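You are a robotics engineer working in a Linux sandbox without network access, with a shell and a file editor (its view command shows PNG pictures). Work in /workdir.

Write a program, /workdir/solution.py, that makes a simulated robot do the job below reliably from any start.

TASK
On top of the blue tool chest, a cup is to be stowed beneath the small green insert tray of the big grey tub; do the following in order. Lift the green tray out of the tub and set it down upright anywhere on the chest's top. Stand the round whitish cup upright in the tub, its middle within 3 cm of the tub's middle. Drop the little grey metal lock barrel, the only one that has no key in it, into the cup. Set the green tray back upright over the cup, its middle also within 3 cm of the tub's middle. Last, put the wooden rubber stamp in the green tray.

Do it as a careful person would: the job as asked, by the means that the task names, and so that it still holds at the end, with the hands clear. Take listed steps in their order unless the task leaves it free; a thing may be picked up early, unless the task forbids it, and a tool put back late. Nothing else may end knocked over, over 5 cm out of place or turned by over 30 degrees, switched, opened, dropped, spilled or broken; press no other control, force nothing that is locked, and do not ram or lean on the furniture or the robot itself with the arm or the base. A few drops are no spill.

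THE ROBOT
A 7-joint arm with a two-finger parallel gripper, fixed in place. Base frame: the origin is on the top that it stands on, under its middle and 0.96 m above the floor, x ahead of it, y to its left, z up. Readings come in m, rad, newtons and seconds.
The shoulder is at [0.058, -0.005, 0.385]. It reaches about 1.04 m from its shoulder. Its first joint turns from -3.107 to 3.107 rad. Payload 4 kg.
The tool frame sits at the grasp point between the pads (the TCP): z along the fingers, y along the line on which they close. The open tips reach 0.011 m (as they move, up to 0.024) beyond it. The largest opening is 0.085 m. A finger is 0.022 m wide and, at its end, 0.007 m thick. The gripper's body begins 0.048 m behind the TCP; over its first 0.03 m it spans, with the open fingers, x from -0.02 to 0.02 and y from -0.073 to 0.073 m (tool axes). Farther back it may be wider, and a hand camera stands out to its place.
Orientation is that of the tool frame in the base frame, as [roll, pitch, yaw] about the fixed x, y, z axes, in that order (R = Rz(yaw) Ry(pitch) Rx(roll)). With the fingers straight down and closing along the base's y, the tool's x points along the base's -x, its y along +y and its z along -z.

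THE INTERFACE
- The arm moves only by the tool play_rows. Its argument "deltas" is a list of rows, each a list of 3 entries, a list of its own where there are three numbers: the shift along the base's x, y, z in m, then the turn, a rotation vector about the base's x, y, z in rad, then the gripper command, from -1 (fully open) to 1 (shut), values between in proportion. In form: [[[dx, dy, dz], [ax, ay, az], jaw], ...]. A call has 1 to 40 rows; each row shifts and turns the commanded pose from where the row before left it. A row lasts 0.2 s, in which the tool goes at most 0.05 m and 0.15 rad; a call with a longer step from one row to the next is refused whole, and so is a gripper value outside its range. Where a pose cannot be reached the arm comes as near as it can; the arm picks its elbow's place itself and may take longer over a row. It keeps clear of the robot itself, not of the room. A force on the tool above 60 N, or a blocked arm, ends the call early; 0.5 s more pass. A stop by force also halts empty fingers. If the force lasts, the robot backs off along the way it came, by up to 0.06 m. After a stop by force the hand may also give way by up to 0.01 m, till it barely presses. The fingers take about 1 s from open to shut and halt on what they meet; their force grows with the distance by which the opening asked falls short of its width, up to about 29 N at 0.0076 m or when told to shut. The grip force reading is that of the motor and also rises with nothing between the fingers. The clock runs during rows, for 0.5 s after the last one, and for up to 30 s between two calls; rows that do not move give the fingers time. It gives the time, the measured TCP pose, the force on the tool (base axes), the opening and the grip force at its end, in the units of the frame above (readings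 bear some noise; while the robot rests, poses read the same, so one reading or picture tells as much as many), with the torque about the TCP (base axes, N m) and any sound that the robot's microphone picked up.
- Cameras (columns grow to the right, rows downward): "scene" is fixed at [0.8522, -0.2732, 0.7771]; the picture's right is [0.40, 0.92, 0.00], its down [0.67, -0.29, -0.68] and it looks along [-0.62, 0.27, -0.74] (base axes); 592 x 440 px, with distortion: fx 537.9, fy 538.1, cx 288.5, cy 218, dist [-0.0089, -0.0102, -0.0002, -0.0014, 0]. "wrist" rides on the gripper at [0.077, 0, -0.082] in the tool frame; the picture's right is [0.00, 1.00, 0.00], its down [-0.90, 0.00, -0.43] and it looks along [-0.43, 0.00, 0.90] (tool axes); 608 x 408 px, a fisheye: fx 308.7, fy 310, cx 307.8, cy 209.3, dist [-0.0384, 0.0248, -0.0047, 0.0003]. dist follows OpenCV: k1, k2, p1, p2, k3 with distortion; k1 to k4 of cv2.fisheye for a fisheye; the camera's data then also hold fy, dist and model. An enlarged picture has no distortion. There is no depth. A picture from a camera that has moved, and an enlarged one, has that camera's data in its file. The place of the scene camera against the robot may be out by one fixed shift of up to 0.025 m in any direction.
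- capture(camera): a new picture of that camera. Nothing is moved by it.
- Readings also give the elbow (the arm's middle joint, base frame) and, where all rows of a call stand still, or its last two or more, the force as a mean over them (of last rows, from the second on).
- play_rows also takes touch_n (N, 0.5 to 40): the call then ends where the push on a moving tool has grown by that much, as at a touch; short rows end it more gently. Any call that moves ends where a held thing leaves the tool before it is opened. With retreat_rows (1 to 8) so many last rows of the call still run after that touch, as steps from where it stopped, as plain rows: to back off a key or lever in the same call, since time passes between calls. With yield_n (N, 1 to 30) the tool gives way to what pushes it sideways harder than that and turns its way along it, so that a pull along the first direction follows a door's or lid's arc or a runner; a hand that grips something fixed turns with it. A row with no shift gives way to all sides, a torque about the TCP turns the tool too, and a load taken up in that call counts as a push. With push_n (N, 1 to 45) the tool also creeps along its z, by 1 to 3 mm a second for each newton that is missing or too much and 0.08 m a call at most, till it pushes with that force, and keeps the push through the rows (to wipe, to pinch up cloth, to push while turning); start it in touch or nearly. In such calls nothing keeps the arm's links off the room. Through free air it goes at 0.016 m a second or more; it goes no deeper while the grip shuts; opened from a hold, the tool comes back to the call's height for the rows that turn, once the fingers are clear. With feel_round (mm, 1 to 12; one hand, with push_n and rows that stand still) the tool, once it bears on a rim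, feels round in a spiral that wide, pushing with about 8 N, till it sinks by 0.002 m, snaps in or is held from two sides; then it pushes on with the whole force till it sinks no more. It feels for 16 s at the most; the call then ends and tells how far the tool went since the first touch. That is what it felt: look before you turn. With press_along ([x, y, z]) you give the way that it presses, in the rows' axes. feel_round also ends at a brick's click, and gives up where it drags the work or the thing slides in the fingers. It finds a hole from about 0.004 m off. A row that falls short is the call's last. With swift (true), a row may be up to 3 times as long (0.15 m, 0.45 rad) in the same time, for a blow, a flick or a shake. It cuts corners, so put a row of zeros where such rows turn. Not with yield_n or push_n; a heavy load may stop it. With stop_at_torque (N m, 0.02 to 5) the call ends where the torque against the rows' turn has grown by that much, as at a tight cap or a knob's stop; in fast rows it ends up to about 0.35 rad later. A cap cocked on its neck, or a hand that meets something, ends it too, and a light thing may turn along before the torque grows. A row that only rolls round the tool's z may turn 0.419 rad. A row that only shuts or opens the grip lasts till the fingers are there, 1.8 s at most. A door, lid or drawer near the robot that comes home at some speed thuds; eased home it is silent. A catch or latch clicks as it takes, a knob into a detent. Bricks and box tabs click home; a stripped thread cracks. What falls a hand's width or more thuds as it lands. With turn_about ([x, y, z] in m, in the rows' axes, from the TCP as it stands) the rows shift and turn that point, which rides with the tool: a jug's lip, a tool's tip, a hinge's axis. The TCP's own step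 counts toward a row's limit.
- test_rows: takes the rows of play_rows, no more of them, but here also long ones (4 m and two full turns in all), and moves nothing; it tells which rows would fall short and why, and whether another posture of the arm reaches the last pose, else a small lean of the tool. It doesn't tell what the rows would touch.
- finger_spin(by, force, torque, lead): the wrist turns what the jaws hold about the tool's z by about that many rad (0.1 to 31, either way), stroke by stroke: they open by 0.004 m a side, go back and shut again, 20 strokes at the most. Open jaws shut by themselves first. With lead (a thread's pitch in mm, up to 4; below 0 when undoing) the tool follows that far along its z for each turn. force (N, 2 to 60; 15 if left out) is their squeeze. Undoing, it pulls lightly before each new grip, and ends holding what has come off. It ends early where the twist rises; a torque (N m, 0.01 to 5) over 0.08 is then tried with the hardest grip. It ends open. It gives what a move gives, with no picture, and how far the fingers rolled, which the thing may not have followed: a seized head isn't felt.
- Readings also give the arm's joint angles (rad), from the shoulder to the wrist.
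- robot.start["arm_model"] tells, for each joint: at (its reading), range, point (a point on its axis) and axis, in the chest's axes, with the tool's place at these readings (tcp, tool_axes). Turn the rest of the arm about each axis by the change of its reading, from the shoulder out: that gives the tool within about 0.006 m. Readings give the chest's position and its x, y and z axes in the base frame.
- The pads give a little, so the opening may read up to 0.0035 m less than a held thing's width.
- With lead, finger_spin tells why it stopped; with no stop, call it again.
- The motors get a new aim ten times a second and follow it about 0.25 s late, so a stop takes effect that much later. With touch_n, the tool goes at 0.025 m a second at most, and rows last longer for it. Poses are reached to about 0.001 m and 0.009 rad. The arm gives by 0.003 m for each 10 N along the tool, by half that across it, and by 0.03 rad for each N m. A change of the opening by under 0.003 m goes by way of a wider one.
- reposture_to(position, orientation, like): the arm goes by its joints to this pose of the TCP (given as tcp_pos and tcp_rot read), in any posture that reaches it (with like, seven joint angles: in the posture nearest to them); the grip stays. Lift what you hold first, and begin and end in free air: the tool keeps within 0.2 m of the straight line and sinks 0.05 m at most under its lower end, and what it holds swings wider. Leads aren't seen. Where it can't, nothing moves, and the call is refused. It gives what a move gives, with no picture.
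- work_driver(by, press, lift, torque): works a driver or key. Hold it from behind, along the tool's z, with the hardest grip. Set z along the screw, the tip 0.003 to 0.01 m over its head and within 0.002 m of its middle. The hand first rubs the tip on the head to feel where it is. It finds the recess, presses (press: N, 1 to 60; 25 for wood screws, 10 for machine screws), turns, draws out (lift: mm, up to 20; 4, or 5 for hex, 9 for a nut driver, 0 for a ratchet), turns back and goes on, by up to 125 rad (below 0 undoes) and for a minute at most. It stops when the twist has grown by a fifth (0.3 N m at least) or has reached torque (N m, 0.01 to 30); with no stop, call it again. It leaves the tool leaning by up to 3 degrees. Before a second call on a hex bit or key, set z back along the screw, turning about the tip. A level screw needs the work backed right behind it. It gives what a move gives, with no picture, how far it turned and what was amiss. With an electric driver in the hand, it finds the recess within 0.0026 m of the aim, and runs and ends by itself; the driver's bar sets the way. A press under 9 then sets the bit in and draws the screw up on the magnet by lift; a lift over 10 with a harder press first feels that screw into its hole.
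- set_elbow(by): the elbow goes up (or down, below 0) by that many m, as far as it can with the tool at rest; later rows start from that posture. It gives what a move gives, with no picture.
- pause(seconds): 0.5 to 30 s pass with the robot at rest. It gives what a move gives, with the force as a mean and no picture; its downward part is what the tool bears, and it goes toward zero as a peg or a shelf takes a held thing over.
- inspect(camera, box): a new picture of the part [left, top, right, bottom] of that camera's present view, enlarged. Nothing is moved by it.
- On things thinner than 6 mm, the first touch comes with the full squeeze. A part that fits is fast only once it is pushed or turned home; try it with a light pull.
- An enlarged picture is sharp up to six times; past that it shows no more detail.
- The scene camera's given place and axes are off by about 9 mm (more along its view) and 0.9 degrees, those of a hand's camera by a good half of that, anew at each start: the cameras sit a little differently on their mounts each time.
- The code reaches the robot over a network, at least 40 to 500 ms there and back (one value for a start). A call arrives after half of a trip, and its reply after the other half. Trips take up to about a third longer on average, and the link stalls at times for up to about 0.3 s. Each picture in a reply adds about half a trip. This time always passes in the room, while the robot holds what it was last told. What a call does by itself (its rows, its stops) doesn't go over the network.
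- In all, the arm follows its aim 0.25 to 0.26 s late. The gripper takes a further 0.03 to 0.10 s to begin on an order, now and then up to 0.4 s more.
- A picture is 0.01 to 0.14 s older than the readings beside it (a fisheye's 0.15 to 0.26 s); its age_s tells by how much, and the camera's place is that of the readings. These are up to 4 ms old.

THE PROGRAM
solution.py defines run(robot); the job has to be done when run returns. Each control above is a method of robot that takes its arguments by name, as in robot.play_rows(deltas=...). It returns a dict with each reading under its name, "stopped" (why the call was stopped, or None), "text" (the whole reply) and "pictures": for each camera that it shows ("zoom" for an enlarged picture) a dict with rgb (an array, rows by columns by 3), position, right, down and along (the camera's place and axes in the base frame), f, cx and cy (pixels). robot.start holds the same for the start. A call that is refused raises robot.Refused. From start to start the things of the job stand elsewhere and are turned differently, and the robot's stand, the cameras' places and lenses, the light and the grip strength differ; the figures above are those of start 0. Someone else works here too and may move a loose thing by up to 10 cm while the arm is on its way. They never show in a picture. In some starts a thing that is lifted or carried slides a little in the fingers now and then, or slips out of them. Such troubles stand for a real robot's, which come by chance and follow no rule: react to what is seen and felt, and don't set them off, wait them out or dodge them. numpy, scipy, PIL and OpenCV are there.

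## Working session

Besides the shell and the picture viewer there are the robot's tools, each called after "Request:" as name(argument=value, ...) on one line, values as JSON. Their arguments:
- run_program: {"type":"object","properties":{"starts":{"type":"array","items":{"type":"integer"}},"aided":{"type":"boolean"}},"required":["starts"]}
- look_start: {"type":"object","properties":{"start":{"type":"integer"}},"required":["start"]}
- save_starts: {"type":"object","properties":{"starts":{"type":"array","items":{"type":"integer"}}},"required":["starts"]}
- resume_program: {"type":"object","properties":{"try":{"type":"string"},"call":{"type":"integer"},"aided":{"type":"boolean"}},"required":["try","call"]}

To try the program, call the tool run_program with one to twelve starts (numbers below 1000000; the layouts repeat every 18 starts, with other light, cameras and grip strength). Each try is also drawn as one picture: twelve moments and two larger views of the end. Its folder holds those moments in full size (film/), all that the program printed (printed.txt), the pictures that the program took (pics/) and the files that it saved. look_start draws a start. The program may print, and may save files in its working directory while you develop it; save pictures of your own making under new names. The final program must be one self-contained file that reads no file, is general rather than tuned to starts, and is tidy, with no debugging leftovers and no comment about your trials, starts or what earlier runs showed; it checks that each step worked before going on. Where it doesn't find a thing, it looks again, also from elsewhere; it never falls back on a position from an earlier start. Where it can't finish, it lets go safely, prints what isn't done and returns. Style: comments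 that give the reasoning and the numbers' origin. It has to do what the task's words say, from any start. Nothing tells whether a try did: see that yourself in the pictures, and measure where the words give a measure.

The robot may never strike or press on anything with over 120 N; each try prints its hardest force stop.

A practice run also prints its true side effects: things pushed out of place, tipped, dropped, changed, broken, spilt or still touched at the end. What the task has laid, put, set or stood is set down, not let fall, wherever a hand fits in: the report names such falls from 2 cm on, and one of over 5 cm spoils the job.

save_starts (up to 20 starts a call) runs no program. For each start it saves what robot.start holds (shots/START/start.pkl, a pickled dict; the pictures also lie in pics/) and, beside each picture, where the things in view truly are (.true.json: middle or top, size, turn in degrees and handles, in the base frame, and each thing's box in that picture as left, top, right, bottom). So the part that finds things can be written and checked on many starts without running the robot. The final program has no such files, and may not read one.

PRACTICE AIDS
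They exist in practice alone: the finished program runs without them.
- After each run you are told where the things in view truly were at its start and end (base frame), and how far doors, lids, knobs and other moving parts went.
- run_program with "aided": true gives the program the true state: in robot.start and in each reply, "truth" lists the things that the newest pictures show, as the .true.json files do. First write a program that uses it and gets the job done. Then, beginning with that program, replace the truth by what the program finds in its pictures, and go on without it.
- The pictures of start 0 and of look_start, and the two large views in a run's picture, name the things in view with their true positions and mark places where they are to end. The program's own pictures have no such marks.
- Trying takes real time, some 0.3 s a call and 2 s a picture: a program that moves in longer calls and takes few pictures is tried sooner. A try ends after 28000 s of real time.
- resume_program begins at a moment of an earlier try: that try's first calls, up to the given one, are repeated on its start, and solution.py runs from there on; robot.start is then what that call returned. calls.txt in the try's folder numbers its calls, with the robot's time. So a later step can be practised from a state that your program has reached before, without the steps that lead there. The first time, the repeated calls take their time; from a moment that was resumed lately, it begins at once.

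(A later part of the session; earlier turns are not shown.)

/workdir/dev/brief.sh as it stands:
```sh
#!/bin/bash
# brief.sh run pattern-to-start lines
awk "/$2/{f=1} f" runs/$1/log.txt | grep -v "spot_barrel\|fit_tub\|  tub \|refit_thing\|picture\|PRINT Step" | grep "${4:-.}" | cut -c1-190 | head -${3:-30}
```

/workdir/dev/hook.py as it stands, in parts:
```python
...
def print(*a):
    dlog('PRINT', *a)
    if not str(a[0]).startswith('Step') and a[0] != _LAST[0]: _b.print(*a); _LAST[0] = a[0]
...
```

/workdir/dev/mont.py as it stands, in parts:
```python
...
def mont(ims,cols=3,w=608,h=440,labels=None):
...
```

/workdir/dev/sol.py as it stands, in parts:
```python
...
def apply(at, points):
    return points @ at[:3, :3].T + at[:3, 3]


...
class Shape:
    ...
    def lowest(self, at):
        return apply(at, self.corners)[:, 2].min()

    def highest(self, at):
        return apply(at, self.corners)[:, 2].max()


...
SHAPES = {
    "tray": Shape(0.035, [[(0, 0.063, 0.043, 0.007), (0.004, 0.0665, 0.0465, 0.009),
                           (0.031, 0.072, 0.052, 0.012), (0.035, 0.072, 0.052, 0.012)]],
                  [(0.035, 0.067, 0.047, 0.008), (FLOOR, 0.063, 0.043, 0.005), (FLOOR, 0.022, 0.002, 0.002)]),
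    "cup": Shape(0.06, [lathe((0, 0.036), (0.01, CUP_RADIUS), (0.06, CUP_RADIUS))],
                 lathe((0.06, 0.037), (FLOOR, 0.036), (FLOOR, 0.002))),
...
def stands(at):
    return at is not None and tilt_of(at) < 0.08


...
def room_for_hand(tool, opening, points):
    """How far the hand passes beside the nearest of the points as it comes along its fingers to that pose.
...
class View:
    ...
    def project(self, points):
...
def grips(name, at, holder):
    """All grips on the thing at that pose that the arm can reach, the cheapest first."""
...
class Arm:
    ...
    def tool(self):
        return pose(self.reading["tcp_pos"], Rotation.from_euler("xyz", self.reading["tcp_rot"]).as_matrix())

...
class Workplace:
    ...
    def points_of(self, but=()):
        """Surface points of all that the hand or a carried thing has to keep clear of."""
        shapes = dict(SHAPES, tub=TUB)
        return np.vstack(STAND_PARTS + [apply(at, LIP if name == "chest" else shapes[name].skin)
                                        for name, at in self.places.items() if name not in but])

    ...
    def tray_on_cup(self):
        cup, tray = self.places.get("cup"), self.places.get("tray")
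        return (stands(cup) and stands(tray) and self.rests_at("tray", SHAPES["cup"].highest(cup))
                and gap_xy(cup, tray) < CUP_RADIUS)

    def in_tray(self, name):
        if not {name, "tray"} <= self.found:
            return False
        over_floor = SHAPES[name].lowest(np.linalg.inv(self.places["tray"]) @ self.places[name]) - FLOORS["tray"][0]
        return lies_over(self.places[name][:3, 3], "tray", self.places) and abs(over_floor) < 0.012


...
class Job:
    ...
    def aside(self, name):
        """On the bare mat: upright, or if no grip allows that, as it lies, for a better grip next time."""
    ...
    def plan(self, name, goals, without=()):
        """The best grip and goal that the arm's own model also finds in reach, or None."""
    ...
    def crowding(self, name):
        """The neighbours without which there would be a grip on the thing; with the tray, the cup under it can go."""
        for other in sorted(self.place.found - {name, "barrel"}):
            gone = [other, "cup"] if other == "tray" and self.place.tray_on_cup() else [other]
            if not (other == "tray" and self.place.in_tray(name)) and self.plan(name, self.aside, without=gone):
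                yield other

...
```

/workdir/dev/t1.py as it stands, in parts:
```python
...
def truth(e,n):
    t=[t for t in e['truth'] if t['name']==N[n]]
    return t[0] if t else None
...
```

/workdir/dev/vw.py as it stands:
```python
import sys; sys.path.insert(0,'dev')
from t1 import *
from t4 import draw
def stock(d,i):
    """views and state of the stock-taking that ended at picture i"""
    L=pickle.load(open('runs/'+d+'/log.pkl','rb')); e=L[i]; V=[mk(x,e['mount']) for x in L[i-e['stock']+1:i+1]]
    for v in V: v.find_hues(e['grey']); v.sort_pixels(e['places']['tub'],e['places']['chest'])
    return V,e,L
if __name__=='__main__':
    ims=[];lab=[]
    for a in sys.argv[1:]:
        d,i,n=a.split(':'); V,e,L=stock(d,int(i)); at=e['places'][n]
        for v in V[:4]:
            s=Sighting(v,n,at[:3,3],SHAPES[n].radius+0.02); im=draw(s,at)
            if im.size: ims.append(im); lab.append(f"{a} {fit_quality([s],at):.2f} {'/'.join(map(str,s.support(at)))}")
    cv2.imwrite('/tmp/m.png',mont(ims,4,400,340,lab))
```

Request:
run_program(starts=[8,10,11,12,13,14,16,17], aided=true)

```text
start 8: the program ran to its end; ended at 693 s after 209 calls; force stops 0; side effects: stamp was dropped, not set down; rubber stamp was let fall 7 cm into its place; picture: runs/028_start8/film.png
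truly, at the start (base frame, m): parts tray middle [0.395, 0.01, 0.022], turned 180.0 degrees; tool chest top top [0.23, -0.09, 0.0], turned 180.0 degrees; spare pot middle [0.48, -0.16, 0.03], turned 180.0 degrees; key tote top [0.395, 0.01, 0.004], turned -90.0 degrees; torn-seal barrel middle [0.267, -0.271, 0.006], turned 177.0 degrees; rubber stamp middle [0.53, -0.26, 0.039], turned -60.0 degrees
truly, at the end (base frame, m): parts tray middle [0.394, 0.005, 0.082], turned 178.0 degrees; tool chest top top [0.23, -0.09, 0.0], turned 180.0 degrees; spare pot middle [0.393, 0.008, 0.034], turned -166.0 degrees; rubber stamp middle [0.437, 0.018, 0.098], turned -34.0 degrees; key tote middle [0.395, 0.01, 0.05], turned -90.0 degrees; top tool chest drawer middle [0.23, 0.009, -0.088], slid to 0.0 (shut 0.0, open 0.375)
truly, parts that move: top tool chest drawer slides from 0 (shut) to 375 (open) mm: 0 at the start, 0 to 0 on the way, 0 at the end; grease pump slides from 0 (shut) to 22 (open) mm: -0 at the start, -0 to -0 on the way, -0 at the end
That did not work: it slipped from the fingers.
That did not work: no grip has room.
That did not work: it is nowhere to be seen.
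Stopped: 10 rounds did not suffice to put the stamp in the tray. Not done: put the stamp in the tray.

start 10: the program ran to its end; ended at 578 s after 191 calls; force stops 0; side effects: stamp was dropped, not set down; rubber stamp was let fall 13 cm into its place; picture: runs/028_start10/film.png
truly, at the start (base frame, m): parts tray middle [0.395, 0.01, 0.022], turned 180.0 degrees; tool chest top top [0.23, -0.09, 0.0], turned 180.0 degrees; spare pot middle [0.492, -0.159, 0.03], turned 97.0 degrees; key tote top [0.395, 0.01, 0.004], turned -90.0 degrees; torn-seal barrel middle [0.267, -0.271, 0.006], turned 177.0 degrees; rubber stamp middle [0.5, -0.26, 0.039], turned 180.0 degrees; key tote middle [0.395, 0.01, 0.05], turned -90.0 degrees
truly, at the end (base frame, m): parts tray middle [0.398, 0.029, 0.081], turned -154.0 degrees; tool chest top top [0.23, -0.09, 0.0], turned 180.0 degrees; spare pot middle [0.394, 0.012, 0.034], turned 73.0 degrees; key tote top [0.395, 0.01, 0.004], turned -90.0 degrees; torn-seal barrel middle [0.392, 0.012, 0.014], turned -131.0 degrees; rubber stamp middle [0.461, -0.061, 0.043], turned -177.0 degrees; key tote middle [0.395, 0.01, 0.05], turned -90.0 degrees
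truly, parts that move: top tool chest drawer slides from 0 (shut) to 375 (open) mm: 0 at the start, 0 to 0 on the way, 0 at the end; grease pump slides from 0 (shut) to 22 (open) mm: -0 at the start, -0 to -0 on the way, -0 at the end
That did not work: it slipped from the fingers.
That did not work: no grip has room.
Stopped: 10 rounds did not suffice to set the tray over the cup. Not done: set the tray over the cup; put the stamp in the tray.

start 11: the program ran to its end; ended at 693 s after 191 calls; force stops 0; side effects: rubber stamp was let fall 3 cm into its place; picture: runs/028_start11/film.png
truly, at the start (base frame, m): parts tray middle [0.395, 0.11, 0.022], turned 180.0 degrees; tool chest top top [0.23, 0.01, 0.0], turned 180.0 degrees; spare pot middle [0.507, -0.058, 0.03], turned 32.0 degrees; key tote top [0.395, 0.11, 0.004], turned -90.0 degrees; torn-seal barrel middle [0.267, -0.171, 0.006], turned 177.0 degrees; rubber stamp middle [0.481, -0.17, 0.039], turned 57.0 degrees
truly, at the end (base frame, m): parts tray middle [0.401, 0.108, 0.082], turned -177.0 degrees; tool chest top top [0.23, 0.01, 0.0], turned 180.0 degrees; rubber stamp middle [0.45, 0.034, 0.139], turned 73.0 degrees; key tote middle [0.395, 0.11, 0.05], turned -90.0 degrees; top tool chest drawer middle [0.23, 0.109, -0.088], slid to 0.0 (shut 0.0, open 0.375)
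truly, parts that move: top tool chest drawer slides from 0 (shut) to 375 (open) mm: 0 at the start, 0 to 0 on the way, 0 at the end; second tool chest drawer slides from 0 (shut) to 375 (open) mm: 0 at the start, 0 to 0 on the way, 0 at the end; third tool chest drawer slides from 0 (shut) to 375 (open) mm: 0 at the start, 0 to 0 on the way, 0 at the end; grease pump slides from 0 (shut) to 22 (open) mm: -0 at the start, -0 to -0 on the way, -0 at the end
That did not work: it slipped from the fingers.
That did not work: it is nowhere to be seen.
Stopped: 10 rounds did not suffice to put the stamp in the tray. Not done: put the stamp in the tray.

start 12: the program ran to its end; ended at 709 s after 224 calls; force stops 0; side effects: stamp was dropped, not set down; rubber stamp was let fall 12 cm into its place; picture: runs/028_start12/film.png
truly, at the start (base frame, m): parts tray middle [0.395, 0.06, 0.022], turned 180.0 degrees; tool chest top top [0.23, -0.04, 0.0], turned 180.0 degrees; spare pot middle [0.52, -0.124, 0.03], turned 95.0 degrees; key tote top [0.395, 0.06, 0.004], turned -90.0 degrees; torn-seal barrel middle [0.267, -0.221, 0.006], turned 177.0 degrees; rubber stamp middle [0.428, -0.229, 0.039], turned -4.0 degrees
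truly, at the end (base frame, m): parts tray middle [0.4, 0.061, 0.082], turned 1.0 degrees; tool chest top top [0.23, -0.04, 0.0], turned 180.0 degrees; spare pot middle [0.398, 0.058, 0.034], turned 152.0 degrees; rubber stamp middle [0.34, -0.009, 0.028], turned 177.0 degrees; key tote middle [0.395, 0.06, 0.05], turned -90.0 degrees; top tool chest drawer middle [0.23, 0.059, -0.088], slid to 0.0 (shut 0.0, open 0.375)
truly, parts that move: top tool chest drawer slides from 0 (shut) to 375 (open) mm: 0 at the start, 0 to 0 on the way, 0 at the end; second tool chest drawer slides from 0 (shut) to 375 (open) mm: 0 at the start, 0 to 0 on the way, 0 at the end; third tool chest drawer slides from 0 (shut) to 375 (open) mm: 0 at the start, 0 to 0 on the way, 0 at the end; grease pump slides from 0 (shut) to 22 (open) mm: -0 at the start, -0 to -0 on the way, -0 at the end; fourth tool chest drawer slides from 0 (shut) to 375 (open) mm: 0 at the start, 0 to 0 on the way, 0 at the end
That did not work: it is no longer where it was seen.
That did not work: it slipped from the fingers.
That did not work: it is nowhere to be seen.
Stopped: 10 rounds did not suffice to put the stamp in the tray. Not done: put the stamp in the tray.

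start 13: the program ran to its end; ended at 511 s after 178 calls; force stops 0; side effects: none; picture: runs/028_start13/film.png
truly, at the start (base frame, m): parts tray middle [0.395, 0.06, 0.022], turned 180.0 degrees; tool chest top top [0.23, -0.04, 0.0], turned 180.0 degrees; spare pot middle [0.5, -0.108, 0.03], turned 117.0 degrees; key tote top [0.395, 0.06, 0.004], turned -90.0 degrees; torn-seal barrel middle [0.267, -0.221, 0.006], turned 177.0 degrees; rubber stamp middle [0.42, -0.239, 0.039], turned 0.0 degrees; key tote middle [0.395, 0.06, 0.05], turned -90.0 degrees
truly, at the end (base frame, m): parts tray middle [0.398, 0.063, 0.082], turned -180.0 degrees; tool chest top top [0.23, -0.04, 0.0], turned 180.0 degrees; spare pot middle [0.396, 0.062, 0.034], turned -171.0 degrees; rubber stamp middle [0.397, 0.062, 0.107], turned 2.0 degrees; key tote middle [0.395, 0.06, 0.05], turned -90.0 degrees
truly, parts that move: top tool chest drawer slides from 0 (shut) to 375 (open) mm: 0 at the start, 0 to 0 on the way, 0 at the end; grease pump slides from 0 (shut) to 22 (open) mm: -0 at the start, -0 to -0 on the way, -0 at the end
That did not work: it slipped from the fingers.
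First the tray is set aside.
First the stamp is set aside.
Done: the cup with the barrel is under the tray, and the stamp is in the tray.

start 14: the program ran to its end; ended at 480 s after 172 calls; force stops 0; side effects: none; picture: runs/028_start14/film.png
truly, at the start (base frame, m): parts tray middle [0.395, 0.01, 0.022], turned 180.0 degrees; tool chest top top [0.23, -0.09, 0.0], turned 180.0 degrees; spare pot middle [0.48, -0.16, 0.03], turned 180.0 degrees; key tote top [0.395, 0.01, 0.004], turned -90.0 degrees; torn-seal barrel middle [0.267, -0.271, 0.006], turned 177.0 degrees; rubber stamp middle [0.521, -0.254, 0.039], turned -10.0 degrees; key tote middle [0.395, 0.01, 0.05], turned -90.0 degrees
truly, at the end (base frame, m): parts tray middle [0.397, 0.012, 0.082], turned -180.0 degrees; tool chest top top [0.23, -0.09, 0.0], turned 180.0 degrees; spare pot middle [0.396, 0.009, 0.034], turned -171.0 degrees; rubber stamp middle [0.397, 0.01, 0.107], turned 55.0 degrees; key tote middle [0.395, 0.01, 0.05], turned -90.0 degrees; top tool chest drawer middle [0.23, 0.009, -0.088], slid to 0.0 (shut 0.0, open 0.375)
truly, parts that move: top tool chest drawer slides from 0 (shut) to 375 (open) mm: 0 at the start, 0 to 0 on the way, 0 at the end; second tool chest drawer slides from 0 (shut) to 375 (open) mm: 0 at the start, 0 to 0 on the way, 0 at the end; third tool chest drawer slides from 0 (shut) to 375 (open) mm: 0 at the start, 0 to 0 on the way, 0 at the end; grease pump slides from 0 (shut) to 22 (open) mm: -0 at the start, -0 to -0 on the way, -0 at the end; fourth tool chest drawer slides from 0 (shut) to 375 (open) mm: 0 at the start, 0 to 0 on the way, 0 at the end
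That did not work: it slipped from the fingers.
First the tray is set aside.
First the stamp is set aside.
That did not work: it slipped from the fingers.
First the stamp is set aside.
Done: the cup with the barrel is under the tray, and the stamp is in the tray.

start 16: the program ran to its end; ended at 362 s after 125 calls; force stops 0; side effects: none; picture: runs/028_start16/film.png
truly, at the start (base frame, m): parts tray middle [0.395, 0.06, 0.022], turned 180.0 degrees; tool chest top top [0.23, -0.04, 0.0], turned 180.0 degrees; spare pot middle [0.489, -0.117, 0.03], turned 72.0 degrees; key tote top [0.395, 0.06, 0.004], turned -90.0 degrees; torn-seal barrel middle [0.267, -0.221, 0.006], turned 177.0 degrees; rubber stamp middle [0.523, -0.23, 0.039], turned 89.0 degrees; key tote middle [0.395, 0.06, 0.05], turned -90.0 degrees
truly, at the end (base frame, m): parts tray middle [0.4, 0.062, 0.082], turned 179.0 degrees; tool chest top top [0.23, -0.04, 0.0], turned 180.0 degrees; spare pot middle [0.398, 0.063, 0.034], turned 133.0 degrees; rubber stamp middle [0.398, 0.062, 0.083], turned -90.0 degrees; key tote middle [0.395, 0.06, 0.05], turned -90.0 degrees
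truly, parts that move: top tool chest drawer slides from 0 (shut) to 375 (open) mm: 0 at the start, 0 to 0 on the way, 0 at the end; grease pump slides from 0 (shut) to 22 (open) mm: -0 at the start, -0 to -0 on the way, -0 at the end
That did not work: it slipped from the fingers.
Done: the cup with the barrel is under the tray, and the stamp is in the tray.

start 17: the program ran to its end; ended at 597 s after 210 calls; force stops 0; side effects: stamp was dropped, not set down; rubber stamp was let fall 8 cm into its place; picture: runs/028_start17/film.png
truly, at the start (base frame, m): parts tray middle [0.395, 0.06, 0.022], turned 180.0 degrees; tool chest top top [0.23, -0.04, 0.0], turned 180.0 degrees; spare pot middle [0.521, -0.116, 0.03], turned -1.0 degrees; key tote top [0.395, 0.06, 0.004], turned -90.0 degrees; torn-seal barrel middle [0.267, -0.221, 0.006], turned 177.0 degrees; rubber stamp middle [0.456, -0.231, 0.039], turned -31.0 degrees
truly, at the end (base frame, m): parts tray middle [0.396, 0.066, 0.082], turned -175.0 degrees; tool chest top top [0.23, -0.04, 0.0], turned 180.0 degrees; spare pot middle [0.395, 0.062, 0.034], turned 73.0 degrees; rubber stamp middle [0.457, 0.014, 0.045], turned -10.0 degrees; key tote middle [0.395, 0.06, 0.05], turned -90.0 degrees; top tool chest drawer middle [0.23, 0.059, -0.088], slid to 0.0 (shut 0.0, open 0.375)
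truly, parts that move: top tool chest drawer slides from 0 (shut) to 375 (open) mm: 0 at the start, 0 to 0 on the way, 0 at the end; second tool chest drawer slides from 0 (shut) to 375 (open) mm: 0 at the start, 0 to 0 on the way, 0 at the end; third tool chest drawer slides from 0 (shut) to 375 (open) mm: 0 at the start, 0 to 0 on the way, 0 at the end; grease pump slides from 0 (shut) to 22 (open) mm: -0 at the start, -0 to -0 on the way, -0 at the end
That did not work: it slipped from the fingers.
That did not work: it is nowhere to be seen.
Stopped: 10 rounds did not suffice to put the stamp in the tray. Not done: put the stamp in the tray.
```

```bash
cd /workdir && export OMP_NUM_THREADS=1 && cat > dev/after.py <<'E'
"""views of the 6-view (or last) stock after the last injected slip, cropped round a thing"""
import sys,re; sys.path.insert(0,'dev')
from vw import *
name=sys.argv[1]; ims=[];lab=[]
for d in sys.argv[2:]:
    L=pickle.load(open('runs/'+d+'/log.pkl','rb')); S=[i for i,e in enumerate(L) if 'stock' in e]; i=S[-1]
    V,e,_=stock(d,i); t=[truth(x,name) for x in L if truth(x,name)][-1]; print(d,i,len(V),t,sorted(e['found']))
    c=np.array(t['centre'])
    for k in range(6):
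        if k<len(V):
            v=V[k]; im=v.picture['rgb'].copy(); m=v.masks[name]; im[(m^cv2.erode(m,np.ones((3,3))))>0]=(255,0,0)
            x,y=v.project(c).astype(int); x=np.clip(x,90,518); y=np.clip(y,70,338); ims.append(im[y-70:y+70,x-90:x+90][...,::-1].copy())
        else: ims.append(np.zeros((140,180,3),np.uint8))
        lab.append(d[4:] if k==0 else '')
cv2.imwrite('/tmp/m.png',mont(ims,6,270,210,lab))
E
python3 dev/after.py stamp 028_start8 028_start10 028_start11 028_start12 028_start17
```

```text
028_start8 80 6 {'name': 'rubber stamp', 'centre': [0.437, 0.018, 0.098], 'size': [0.062, 0.032, 0.078], 'yaw': -34.0, 'tilt': 65, 'foot_top_z': [0.067, 0.129]} ['barrel', 'cup', 'tray']
028_start10 68 4 {'name': 'rubber stamp', 'centre': [0.461, -0.061, 0.043], 'size': [0.062, 0.032, 0.078], 'yaw': -177.0, 'tilt': 0, 'foot_top_z': [0.004, 0.082]} ['barrel', 'cup', 'stamp', 'tray']
028_start11 71 5 {'name': 'rubber stamp', 'centre': [0.45, 0.034, 0.139], 'size': [0.062, 0.032, 0.078], 'yaw': 73.0, 'tilt': 1, 'foot_top_z': [0.099, 0.178]} ['barrel', 'cup', 'tray']
028_start12 87 6 {'name': 'rubber stamp', 'centre': [0.34, -0.009, 0.028], 'size': [0.062, 0.032, 0.078], 'yaw': 177.0, 'tilt': 108, 'foot_top_z': [-0.014, 0.07]} ['barrel', 'cup', 'tray']
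028_start17 81 6 {'name': 'rubber stamp', 'centre': [0.457, 0.014, 0.045], 'size': [0.062, 0.032, 0.078], 'yaw': -10.0, 'tilt': 10, 'foot_top_z': [0.004, 0.086]} ['barrel', 'cup', 'tray']
```

View /tmp/m.png

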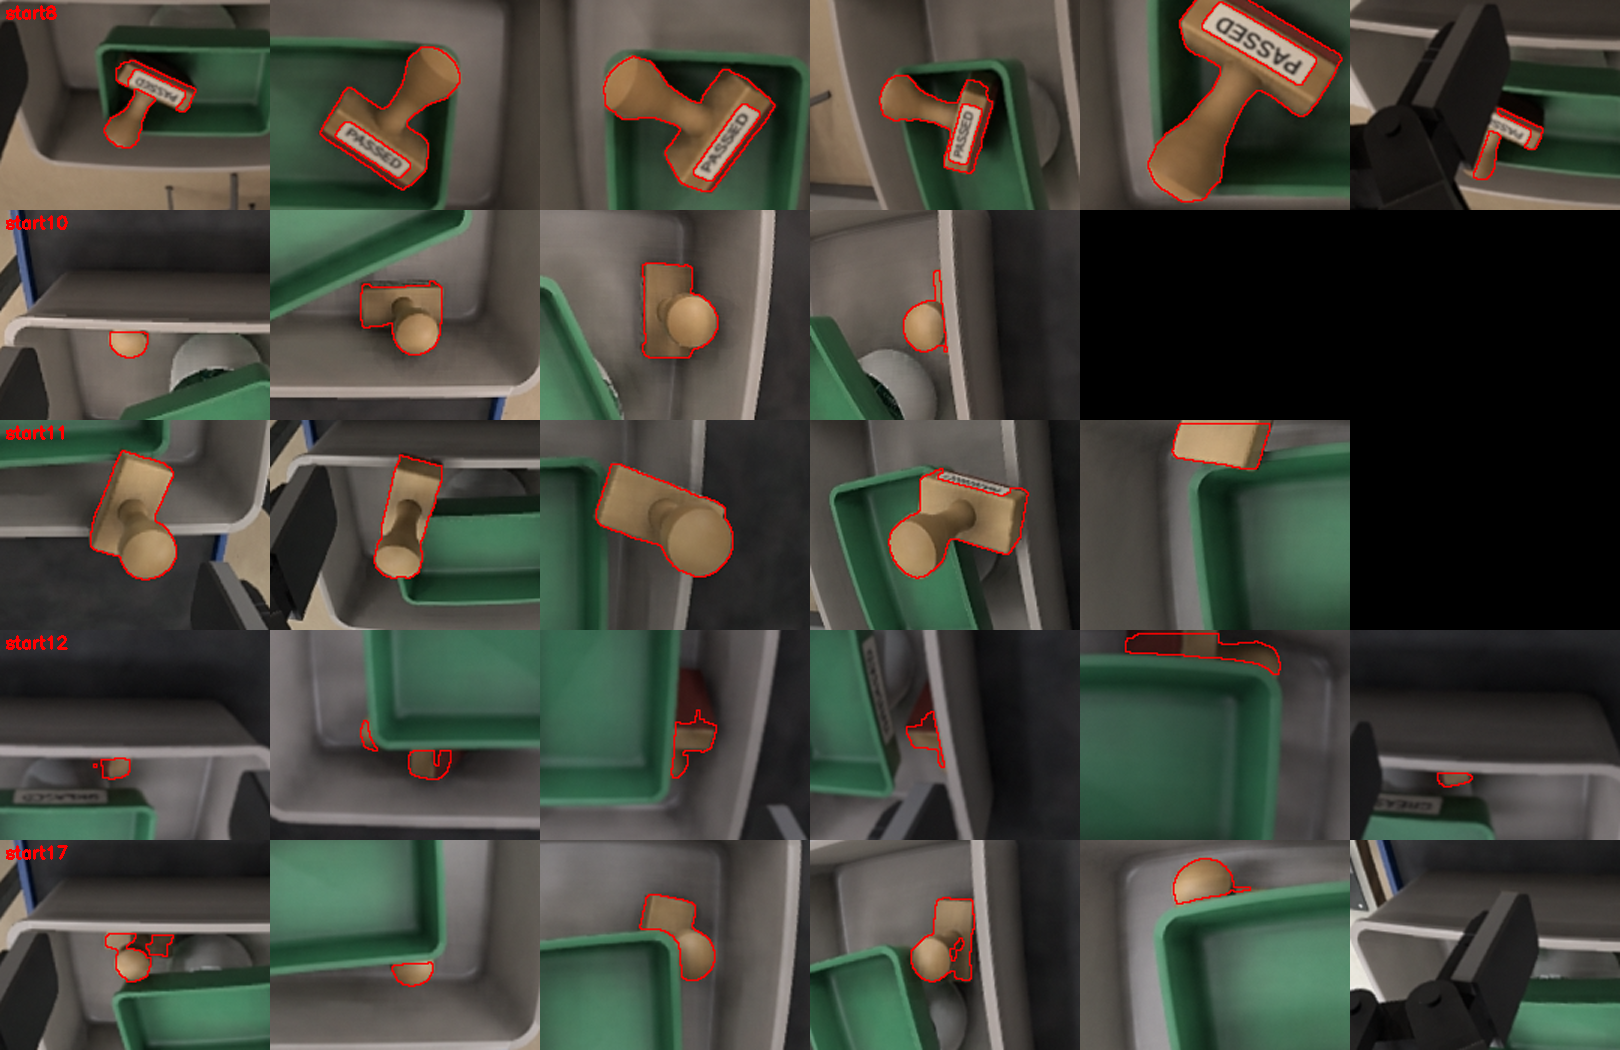

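```bash
cd /workdir && for s in 8 10 11 17; do echo == $s; dev/brief.sh 028_start$s "INJECT" 13 "search_thing\|  stamp \|  tray \|PLAN\|PRINT\|STOCK" | cut -c1-150; done
```

```text
== 8
PRINT That did not work: it slipped from the fingers.
    search_thing stamp q 0.78
STOCK 2 views 2.3s found ['barrel', 'cup', 'stamp', 'tray'] cup
      tray [0.393, 0.004, 0.082] yaw -2 tilt 0  ERR [-1, -1, 0] true tilt 0
      stamp [0.435, 0.018, 0.1] yaw 146 tilt 66  ERR [-2, 0, 2] true tilt 65
    search_thing stamp q 0.81
STOCK 4 views 4.9s found ['barrel', 'cup', 'stamp', 'tray'] cup
      tray [0.393, 0.004, 0.082] yaw -2 tilt 0  ERR [-1, -1, 0] true tilt 0
      stamp [0.436, 0.018, 0.1] yaw 146 tilt 65  ERR [-1, 0, 2] true tilt 65
PLAN stamp into_tray 1.2s None
PLAN stamp aside 1.3s None
PLAN stamp aside 1.3s None
PRINT That did not work: no grip has room.
== 10
PRINT That did not work: it slipped from the fingers.
    search_thing stamp q 0.84
STOCK 2 views 0.4s found ['barrel', 'cup', 'stamp', 'tray'] cup
      tray [0.402, 0.027, 0.082] yaw 25 tilt 0  ERR [1, 0, 1] true tilt 0
      stamp [0.475, -0.039, 0.043] yaw -14 tilt 0  ERR [2, 0, 0] true tilt 0
STOCK 4 views 0.2s found ['barrel', 'cup', 'stamp', 'tray'] cup
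      tray [0.401, 0.027, 0.082] yaw 25 tilt 0  ERR [0, 0, 1] true tilt 0
      stamp [0.474, -0.038, 0.043] yaw -12 tilt 0  ERR [1, 1, 0] true tilt 0
PLAN stamp into_tray 1.0s grip [0.474, -0.038, 0.066] yaw -72 tilt 180 open 0.039 cost 0.99 goal [0.398, 0.02, 0.107] yaw 0 tilt 0 tool [0.398, 0.02, 
PLAN stamp into_tray 1.0s grip [0.474, -0.036, 0.066] yaw -68 tilt 180 open 0.045 cost 0.68 goal [0.398, 0.02, 0.107] yaw 0 tilt 0 tool [0.398, 0.02, 
PRINT That did not work: it slipped from the fingers.
    search_thing stamp q 0.87
STOCK 2 views 0.5s found ['barrel', 'cup', 'stamp', 'tray'] cup
== 11
PRINT That did not work: it slipped from the fingers.
    search_thing stamp q 0.45
STOCK 2 views 2.0s found ['barrel', 'cup', 'tray'] cup
      tray [0.402, 0.108, 0.082] yaw 3 tilt 0  ERR [1, 0, 0] true tilt 0
      stamp [0.482, -0.17, 0.039] yaw 56 tilt 0  ERR [32, -204, -100] true tilt 1
    search_thing stamp q 0.35
STOCK 4 views 5.0s found ['barrel', 'cup', 'tray'] cup
      tray [0.402, 0.108, 0.082] yaw 3 tilt 0  ERR [1, 0, 0] true tilt 0
      stamp [0.482, -0.17, 0.039] yaw 56 tilt 0  ERR [32, -204, -100] true tilt 1
    search_thing stamp q 0.31
STOCK 5 views 6.1s found ['barrel', 'cup', 'tray'] cup
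      tray [0.402, 0.109, 0.082] yaw 4 tilt 0  ERR [1, 1, 0] true tilt 0
      stamp [0.482, -0.17, 0.039] yaw 56 tilt 0  ERR [32, -204, -100] true tilt 1
== 17
PRINT That did not work: it slipped from the fingers.
    search_thing stamp q 0.44
STOCK 2 views 1.4s found ['barrel', 'cup', 'tray'] cup
      tray [0.396, 0.067, 0.082] yaw 5 tilt 0  ERR [0, 1, 0] true tilt 0
      stamp [0.455, -0.23, 0.039] yaw 149 tilt 0  ERR [-2, -244, -6] true tilt 10
    search_thing stamp q 0.51
STOCK 4 views 2.6s found ['barrel', 'cup', 'tray'] cup
      tray [0.396, 0.067, 0.082] yaw 6 tilt 0  ERR [0, 1, 0] true tilt 0
      stamp [0.455, -0.23, 0.039] yaw 149 tilt 0  ERR [-2, -244, -6] true tilt 10
    search_thing stamp q 0.45
STOCK 6 views 4.0s found ['barrel', 'cup', 'tray'] cup
      tray [0.396, 0.068, 0.082] yaw 5 tilt 0  ERR [0, 2, 0] true tilt 0
      stamp [0.455, -0.23, 0.039] yaw 149 tilt 0  ERR [-2, -244, -6] true tilt 10
```

```bash
cd /workdir && export OMP_NUM_THREADS=1; grep -n "INJECT" runs/028_start10/log.txt; tac runs/028_start10/log.txt | grep -v "spot_barrel\|fit_tub\|refit_thing\|picture\|  \[" | head -16 | tac | cut -c1-150; grep "search_thing stamp\|^STOCK" runs/028_start8/log.txt | sed -n 8,24p | cut -c1-40 | tr '\n' ' '
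cat > /tmp/q.py <<'E'
import sys; sys.path.insert(0,'dev')
from vw import *
L=pickle.load(open('runs/028_start8/log.pkl','rb')); S=[i for i,e in enumerate(L) if 'stock' in e and e['stock']==4 and 'stamp' in e['found'] and not stands(e['places']['stamp'])]
e=L[S[0]]; print(S)
class R: start=e['last']
j=Job(R); j.arm.can_follow=lambda t:True; P=j.place.places=dict(e['places']); j.place.found=set(e['found'])
at=P['stamp']; print(j.place.in_tray('stamp'), SHAPES['stamp'].lowest(at))
G=grips('stamp',at,P['tray']); print(len(G)); own=apply(at,SHAPES['stamp'].skin); o=j.place.points_of(but=['stamp']); o=o[o[:,2]>SHAPES['tray'].highest(P['tray'])-0.003]
for g in G[:400:12]: print(round(g.cost,2),g.width,round(g.opening,3),np.round(g.tool[:3,3],3),np.round(g.tool[:3,2],2),round(room_for_hand(g.tool,g.opening,own),4),round(room_for_hand(g.tool,g.opening,o),4))
E
python3 /tmp/q.py
```

```text
167:INJECT slip stamp [0.4498, -0.059, 0.1969]
218:INJECT slip stamp [0.4612, -0.0235, 0.1962]
PLAN stamp aside 2.1s None
PLAN stamp aside 1.8s None
PRINT That did not work: no grip has room.
STOCK 2 views 0.1s found ['barrel', 'cup', 'stamp', 'tray'] cup
      tub [0.396, 0.01, 0.05] yaw 0 tilt 0  ERR [1, 0, 0] true tilt 0
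      tray [0.399, 0.03, 0.082] yaw 27 tilt 0  ERR [1, 1, 1] true tilt 0
      cup [0.395, 0.012, 0.034] yaw -5 tilt 0  ERR [1, 0, 0] true tilt 0
      stamp [0.462, -0.063, 0.043] yaw -179 tilt 0  ERR [1, -2, 0] true tilt 0
      barrel [0.394, 0.013, 0.015] yaw 48 tilt 90  ERR [2, 1, 1] true tilt 88
STOCK 4 views 0.2s found ['barrel', 'cup', 'stamp', 'tray'] cup
      tub [0.396, 0.01, 0.05] yaw 0 tilt 0  ERR [1, 0, 0] true tilt 0
      tray [0.399, 0.03, 0.082] yaw 27 tilt 0  ERR [1, 1, 1] true tilt 0
      cup [0.395, 0.012, 0.034] yaw -5 tilt 0  ERR [1, 0, 0] true tilt 0
      stamp [0.462, -0.062, 0.043] yaw -176 tilt 0  ERR [1, -1, 0] true tilt 0
      barrel [0.394, 0.013, 0.015] yaw 48 tilt 90  ERR [2, 1, 1] true tilt 88
PRINT Stopped: 10 rounds did not suffice to set the tray over the cup. Not done: set the tray over the cup; put the stamp in the tray.
STOCK 2 views 2.3s found ['barrel', 'cup     search_thing stamp q 0.81 STOCK 4 views 4.9s found ['barrel', 'cup     search_thing stamp q 0.36 STOCK 2 views 2.4s found ['barrel', 'cup     search_thing stamp q 0.40 STOCK 4 views 5.7s found ['barrel', 'cup     search_thing stamp q 0.32 STOCK 6 views 9.9s found ['barrel', 'cup     search_thing stamp q 0.35 STOCK 2 views 2.6s found ['barrel', 'cup     search_thing stamp q 0.36 STOCK 4 views 5.5s found ['barrel', 'cup     search_thing stamp q 0.29 STOCK 6 views 9.1s found ['barrel', 'cup     search_thing stamp q 0.36 STOCK 2 views 2.5s found ['barrel', 'cup [26]
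True 0.06943101804276389
1258
0.3 0.016 0.039 [0.436 0.018 0.099] [ 0. -0. -1.] -0.0014 -0.0056
0.94 0.016 0.031 [0.436 0.018 0.102] [-0.2   0.11 -0.97] -0.0014 -0.0038
1.09 0.016 0.039 [0.436 0.02  0.105] [ 0.02 -0.34 -0.94] -0.002 -0.0039
1.24 0.016 0.025 [0.436 0.018 0.101] [-0.2   0.11 -0.97] -0.0022 -0.0014
1.34 0.016 0.039 [0.436 0.018 0.1  ] [ 0.12 -0.04 -0.99] -0.0041 -0.0051
1.43 0.016 0.031 [0.436 0.018 0.1  ] [-0.13 -0.21 -0.97] -0.0035 -0.0022
1.52 0.03 0.053 [0.448 0.036 0.109] [-0.13 -0.21 -0.97] 0.0115 -0.0053
1.55 0.016 0.031 [0.436 0.018 0.1  ] [ 0.14  0.2  -0.97] 0.0038 -0.0025
1.64 0.016 0.031 [0.436 0.018 0.099] [ 0.06 -0.09 -0.99] -0.0051 0.0015
1.71 0.016 0.025 [0.442 0.017 0.107] [-0.63  0.12 -0.77] 0.0008 -0.005
1.74 0.03 0.053 [0.448 0.036 0.109] [ 0.06 -0.09 -0.99] 0.0113 -0.0049
1.79 0.03 0.053 [0.448 0.036 0.109] [-0.08  0.09 -0.99] 0.0112 -0.0038
1.83 0.016 0.039 [0.435 0.017 0.102] [ 0.27  0.4  -0.88] -0.0026 -0.0056
1.88 0.03 0.053 [0.448 0.036 0.109] [-0.09  0.02 -1.  ] 0.0114 -0.0027
1.91 0.016 0.039 [0.435 0.014 0.107] [ 0.04  0.52 -0.85] -0.0027 -0.0054
1.94 0.016 0.025 [0.436 0.018 0.099] [ 0.06 -0.09 -0.99] -0.0059 0.0021
1.96 0.03 0.039 [0.447 0.036 0.109] [-0.42  0.16 -0.89] 0.0046 -0.0034
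2.01 0.016 0.039 [0.439 0.009 0.111] [-0.2   0.59 -0.78] 0.0007 -0.0054
2.03 0.016 0.025 [0.438 0.015 0.107] [-0.32  0.38 -0.87] 0.0028 -0.0035
2.06 0.016 0.039 [0.446 0.011 0.111] [-0.62  0.39 -0.68] -0.0011 -0.0044
2.11 0.016 0.025 [0.435 0.019 0.103] [ 0.14 -0.28 -0.95] -0.006 0.0031
2.13 0.016 0.039 [0.445 0.007 0.113] [-0.46  0.58 -0.68] 0.0063 -0.0045
2.21 0.016 0.025 [0.444 0.019 0.109] [-0.65 -0.12 -0.75] -0.0 -0.0051
2.23 0.03 0.053 [0.447 0.041 0.115] [ 0.04 -0.63 -0.78] 0.0114 -0.0006
2.25 0.016 0.025 [0.437 0.018 0.102] [-0.3   0.02 -0.95] -0.0055 -0.0026
2.27 0.016 0.039 [0.442 0.015 0.11 ] [-0.49  0.2  -0.85] -0.0029 -0.0054
2.3 0.03 0.045 [0.448 0.036 0.109] [ 0.14 -0.28 -0.95] 0.0073 -0.0036
2.33 0.03 0.045 [0.448 0.036 0.109] [ 0.12 -0.04 -0.99] 0.0075 -0.0035
2.36 0.03 0.053 [0.448 0.04  0.115] [-0.08 -0.62 -0.78] 0.0116 -0.0034
2.38 0.016 0.039 [0.444 0.025 0.112] [-0.5  -0.42 -0.76] -0.0022 -0.0053
2.41 0.016 0.039 [0.44  0.01  0.111] [-0.27  0.53 -0.81] -0.0007 -0.012
2.43 0.03 0.045 [0.448 0.036 0.109] [-0.3   0.02 -0.95] 0.0073 0.0008
2.45 0.03 0.053 [0.453 0.043 0.117] [-0.42 -0.62 -0.67] 0.0113 -0.007
2.47 0.016 0.039 [0.449 0.022 0.112] [-0.71 -0.2  -0.68] -0.0015 -0.0039
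```

```bash
cd /workdir && export OMP_NUM_THREADS=1; cat dev/reg3.py; cat > /tmp/q.py <<'E'
import sys; sys.path.insert(0,'dev')
from vw import *
L=pickle.load(open('runs/028_start10/log.pkl','rb')); e=[x for x in L if 'stock' in x][-1]
class R: start=e['last']
j=Job(R); j.arm.can_follow=lambda t:True; P=j.place.places=dict(e['places']); j.place.found=set(e['found'])
at=P['stamp']; print(j.place.tray_on_cup(), list(j.crowding('stamp')), j.plan('tray',j.aside) is not None)
G=grips('stamp',at,P['tub']); print(len(G)); own=apply(at,SHAPES['stamp'].skin); o=j.place.points_of(but=['stamp','tray','cup'])
r=sorted([(round(room_for_hand(g.tool,g.opening,o),4),round(room_for_hand(g.tool,g.opening,own),4),round(g.cost,2),round(g.opening,3),np.round(g.tool[:3,2],2).tolist(),np.round(g.tool[:3,1],2).tolist()) for g in G],reverse=True)
for x in r[:12]: print(x)
print(len(j.aside('stamp')(None)))
E
python3 /tmp/q.py; grep PLAN runs/028_start10/log.txt | tail -5 | cut -c1-100
```

```text
import sys; sys.path.insert(0,'dev')
from vw import *
import sol
name=sys.argv[1]; ims=[];lab=[]
for a in sys.argv[2:]:
    d,i=a.split(':'); i=int(i); V,e,L=stock(d,i)
    t=[truth(x,name) for x in L[i-e['stock']+1:i+1] if truth(x,name)][-1]; c=np.array(t['centre'])
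    for W in ([V[:2],V] if len(V)>2 else [V]):
        fits=[]; f=sol.fit_thing
        def g(*a): r=f(*a); fits.append(r); return r
        t0=time.time(); sol.fit_thing=g; at,q=sol.search_thing(name,W,e['places']); sol.fit_thing=f
        top=[]
        for x,y in sorted(fits,key=lambda x:-x[1]):
            if all(np.linalg.norm(x[:3,2]-z[:3,2])>0.3 for z,_ in top): top.append((x,y))
        print(a,len(W),'true',t['yaw'],t['tilt'],'got q %.2f'%q,np.round((at[:3,3]-c)*1000).tolist(),'yaw %.0f tilt %.0f'%(np.degrees(yaw_of(at)),np.degrees(tilt_of(at))),'|',['%.2f t%.0f a%.0f'%(y,np.degrees(tilt_of(x)),np.degrees(np.arctan2(x[1,2],x[0,2]))) for x,y in top[:4]],'%.0fs'%(time.time()-t0),flush=True)
    for v in V[:4]:
        s=Sighting(v,name,c,SHAPES[name].radius+0.03); im=draw(s,at)
        if im.size: ims.append(im); lab.append(f"{a[4:]} {fit_quality([s],at):.2f} {'/'.join(map(str,s.support(at)))}")
cv2.imwrite('/tmp/m.png',mont(ims,4,340,260,lab))
True [] True
933
(np.float64(0.002), np.float64(0.0045), np.float64(1.81), 0.039, [0.02, -0.25, -0.97], [1.0, 0.07, 0.0])
(np.float64(0.002), np.float64(0.0045), np.float64(1.8), 0.039, [0.02, -0.25, -0.97], [-1.0, -0.07, -0.0])
(np.float64(0.0017), np.float64(0.0115), np.float64(2.15), 0.053, [0.3, -0.23, -0.93], [-0.95, -0.07, -0.3])
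(np.float64(0.0017), np.float64(0.0115), np.float64(2.14), 0.053, [0.3, -0.23, -0.93], [0.95, 0.07, 0.3])
(np.float64(0.0017), np.float64(0.0075), np.float64(2.55), 0.045, [0.3, -0.23, -0.93], [-0.95, -0.07, -0.3])
(np.float64(0.0017), np.float64(0.0075), np.float64(2.54), 0.045, [0.3, -0.23, -0.93], [0.95, 0.07, 0.3])
(np.float64(0.0017), np.float64(0.0075), np.float64(1.51), 0.045, [0.02, -0.25, -0.97], [1.0, 0.07, 0.0])
(np.float64(0.0017), np.float64(0.0075), np.float64(1.5), 0.045, [0.02, -0.25, -0.97], [-1.0, -0.07, -0.0])
(np.float64(0.0017), np.float64(0.0045), np.float64(2.85), 0.039, [0.3, -0.23, -0.93], [-0.95, -0.07, -0.3])
(np.float64(0.0017), np.float64(0.0045), np.float64(2.84), 0.039, [0.3, -0.23, -0.93], [0.95, 0.07, 0.3])
(np.float64(0.0014), np.float64(0.0115), np.float64(1.11), 0.053, [0.02, -0.25, -0.97], [1.0, 0.07, 0.0])
(np.float64(0.0014), np.float64(0.0115), np.float64(1.1), 0.053, [0.02, -0.25, -0.97], [-1.0, -0.07, -0.0])
36
PLAN stamp aside 2.2s None
PLAN stamp aside 2.0s None
PLAN stamp aside 2.3s None
PLAN stamp aside 2.1s None
PLAN stamp aside 1.8s None
```

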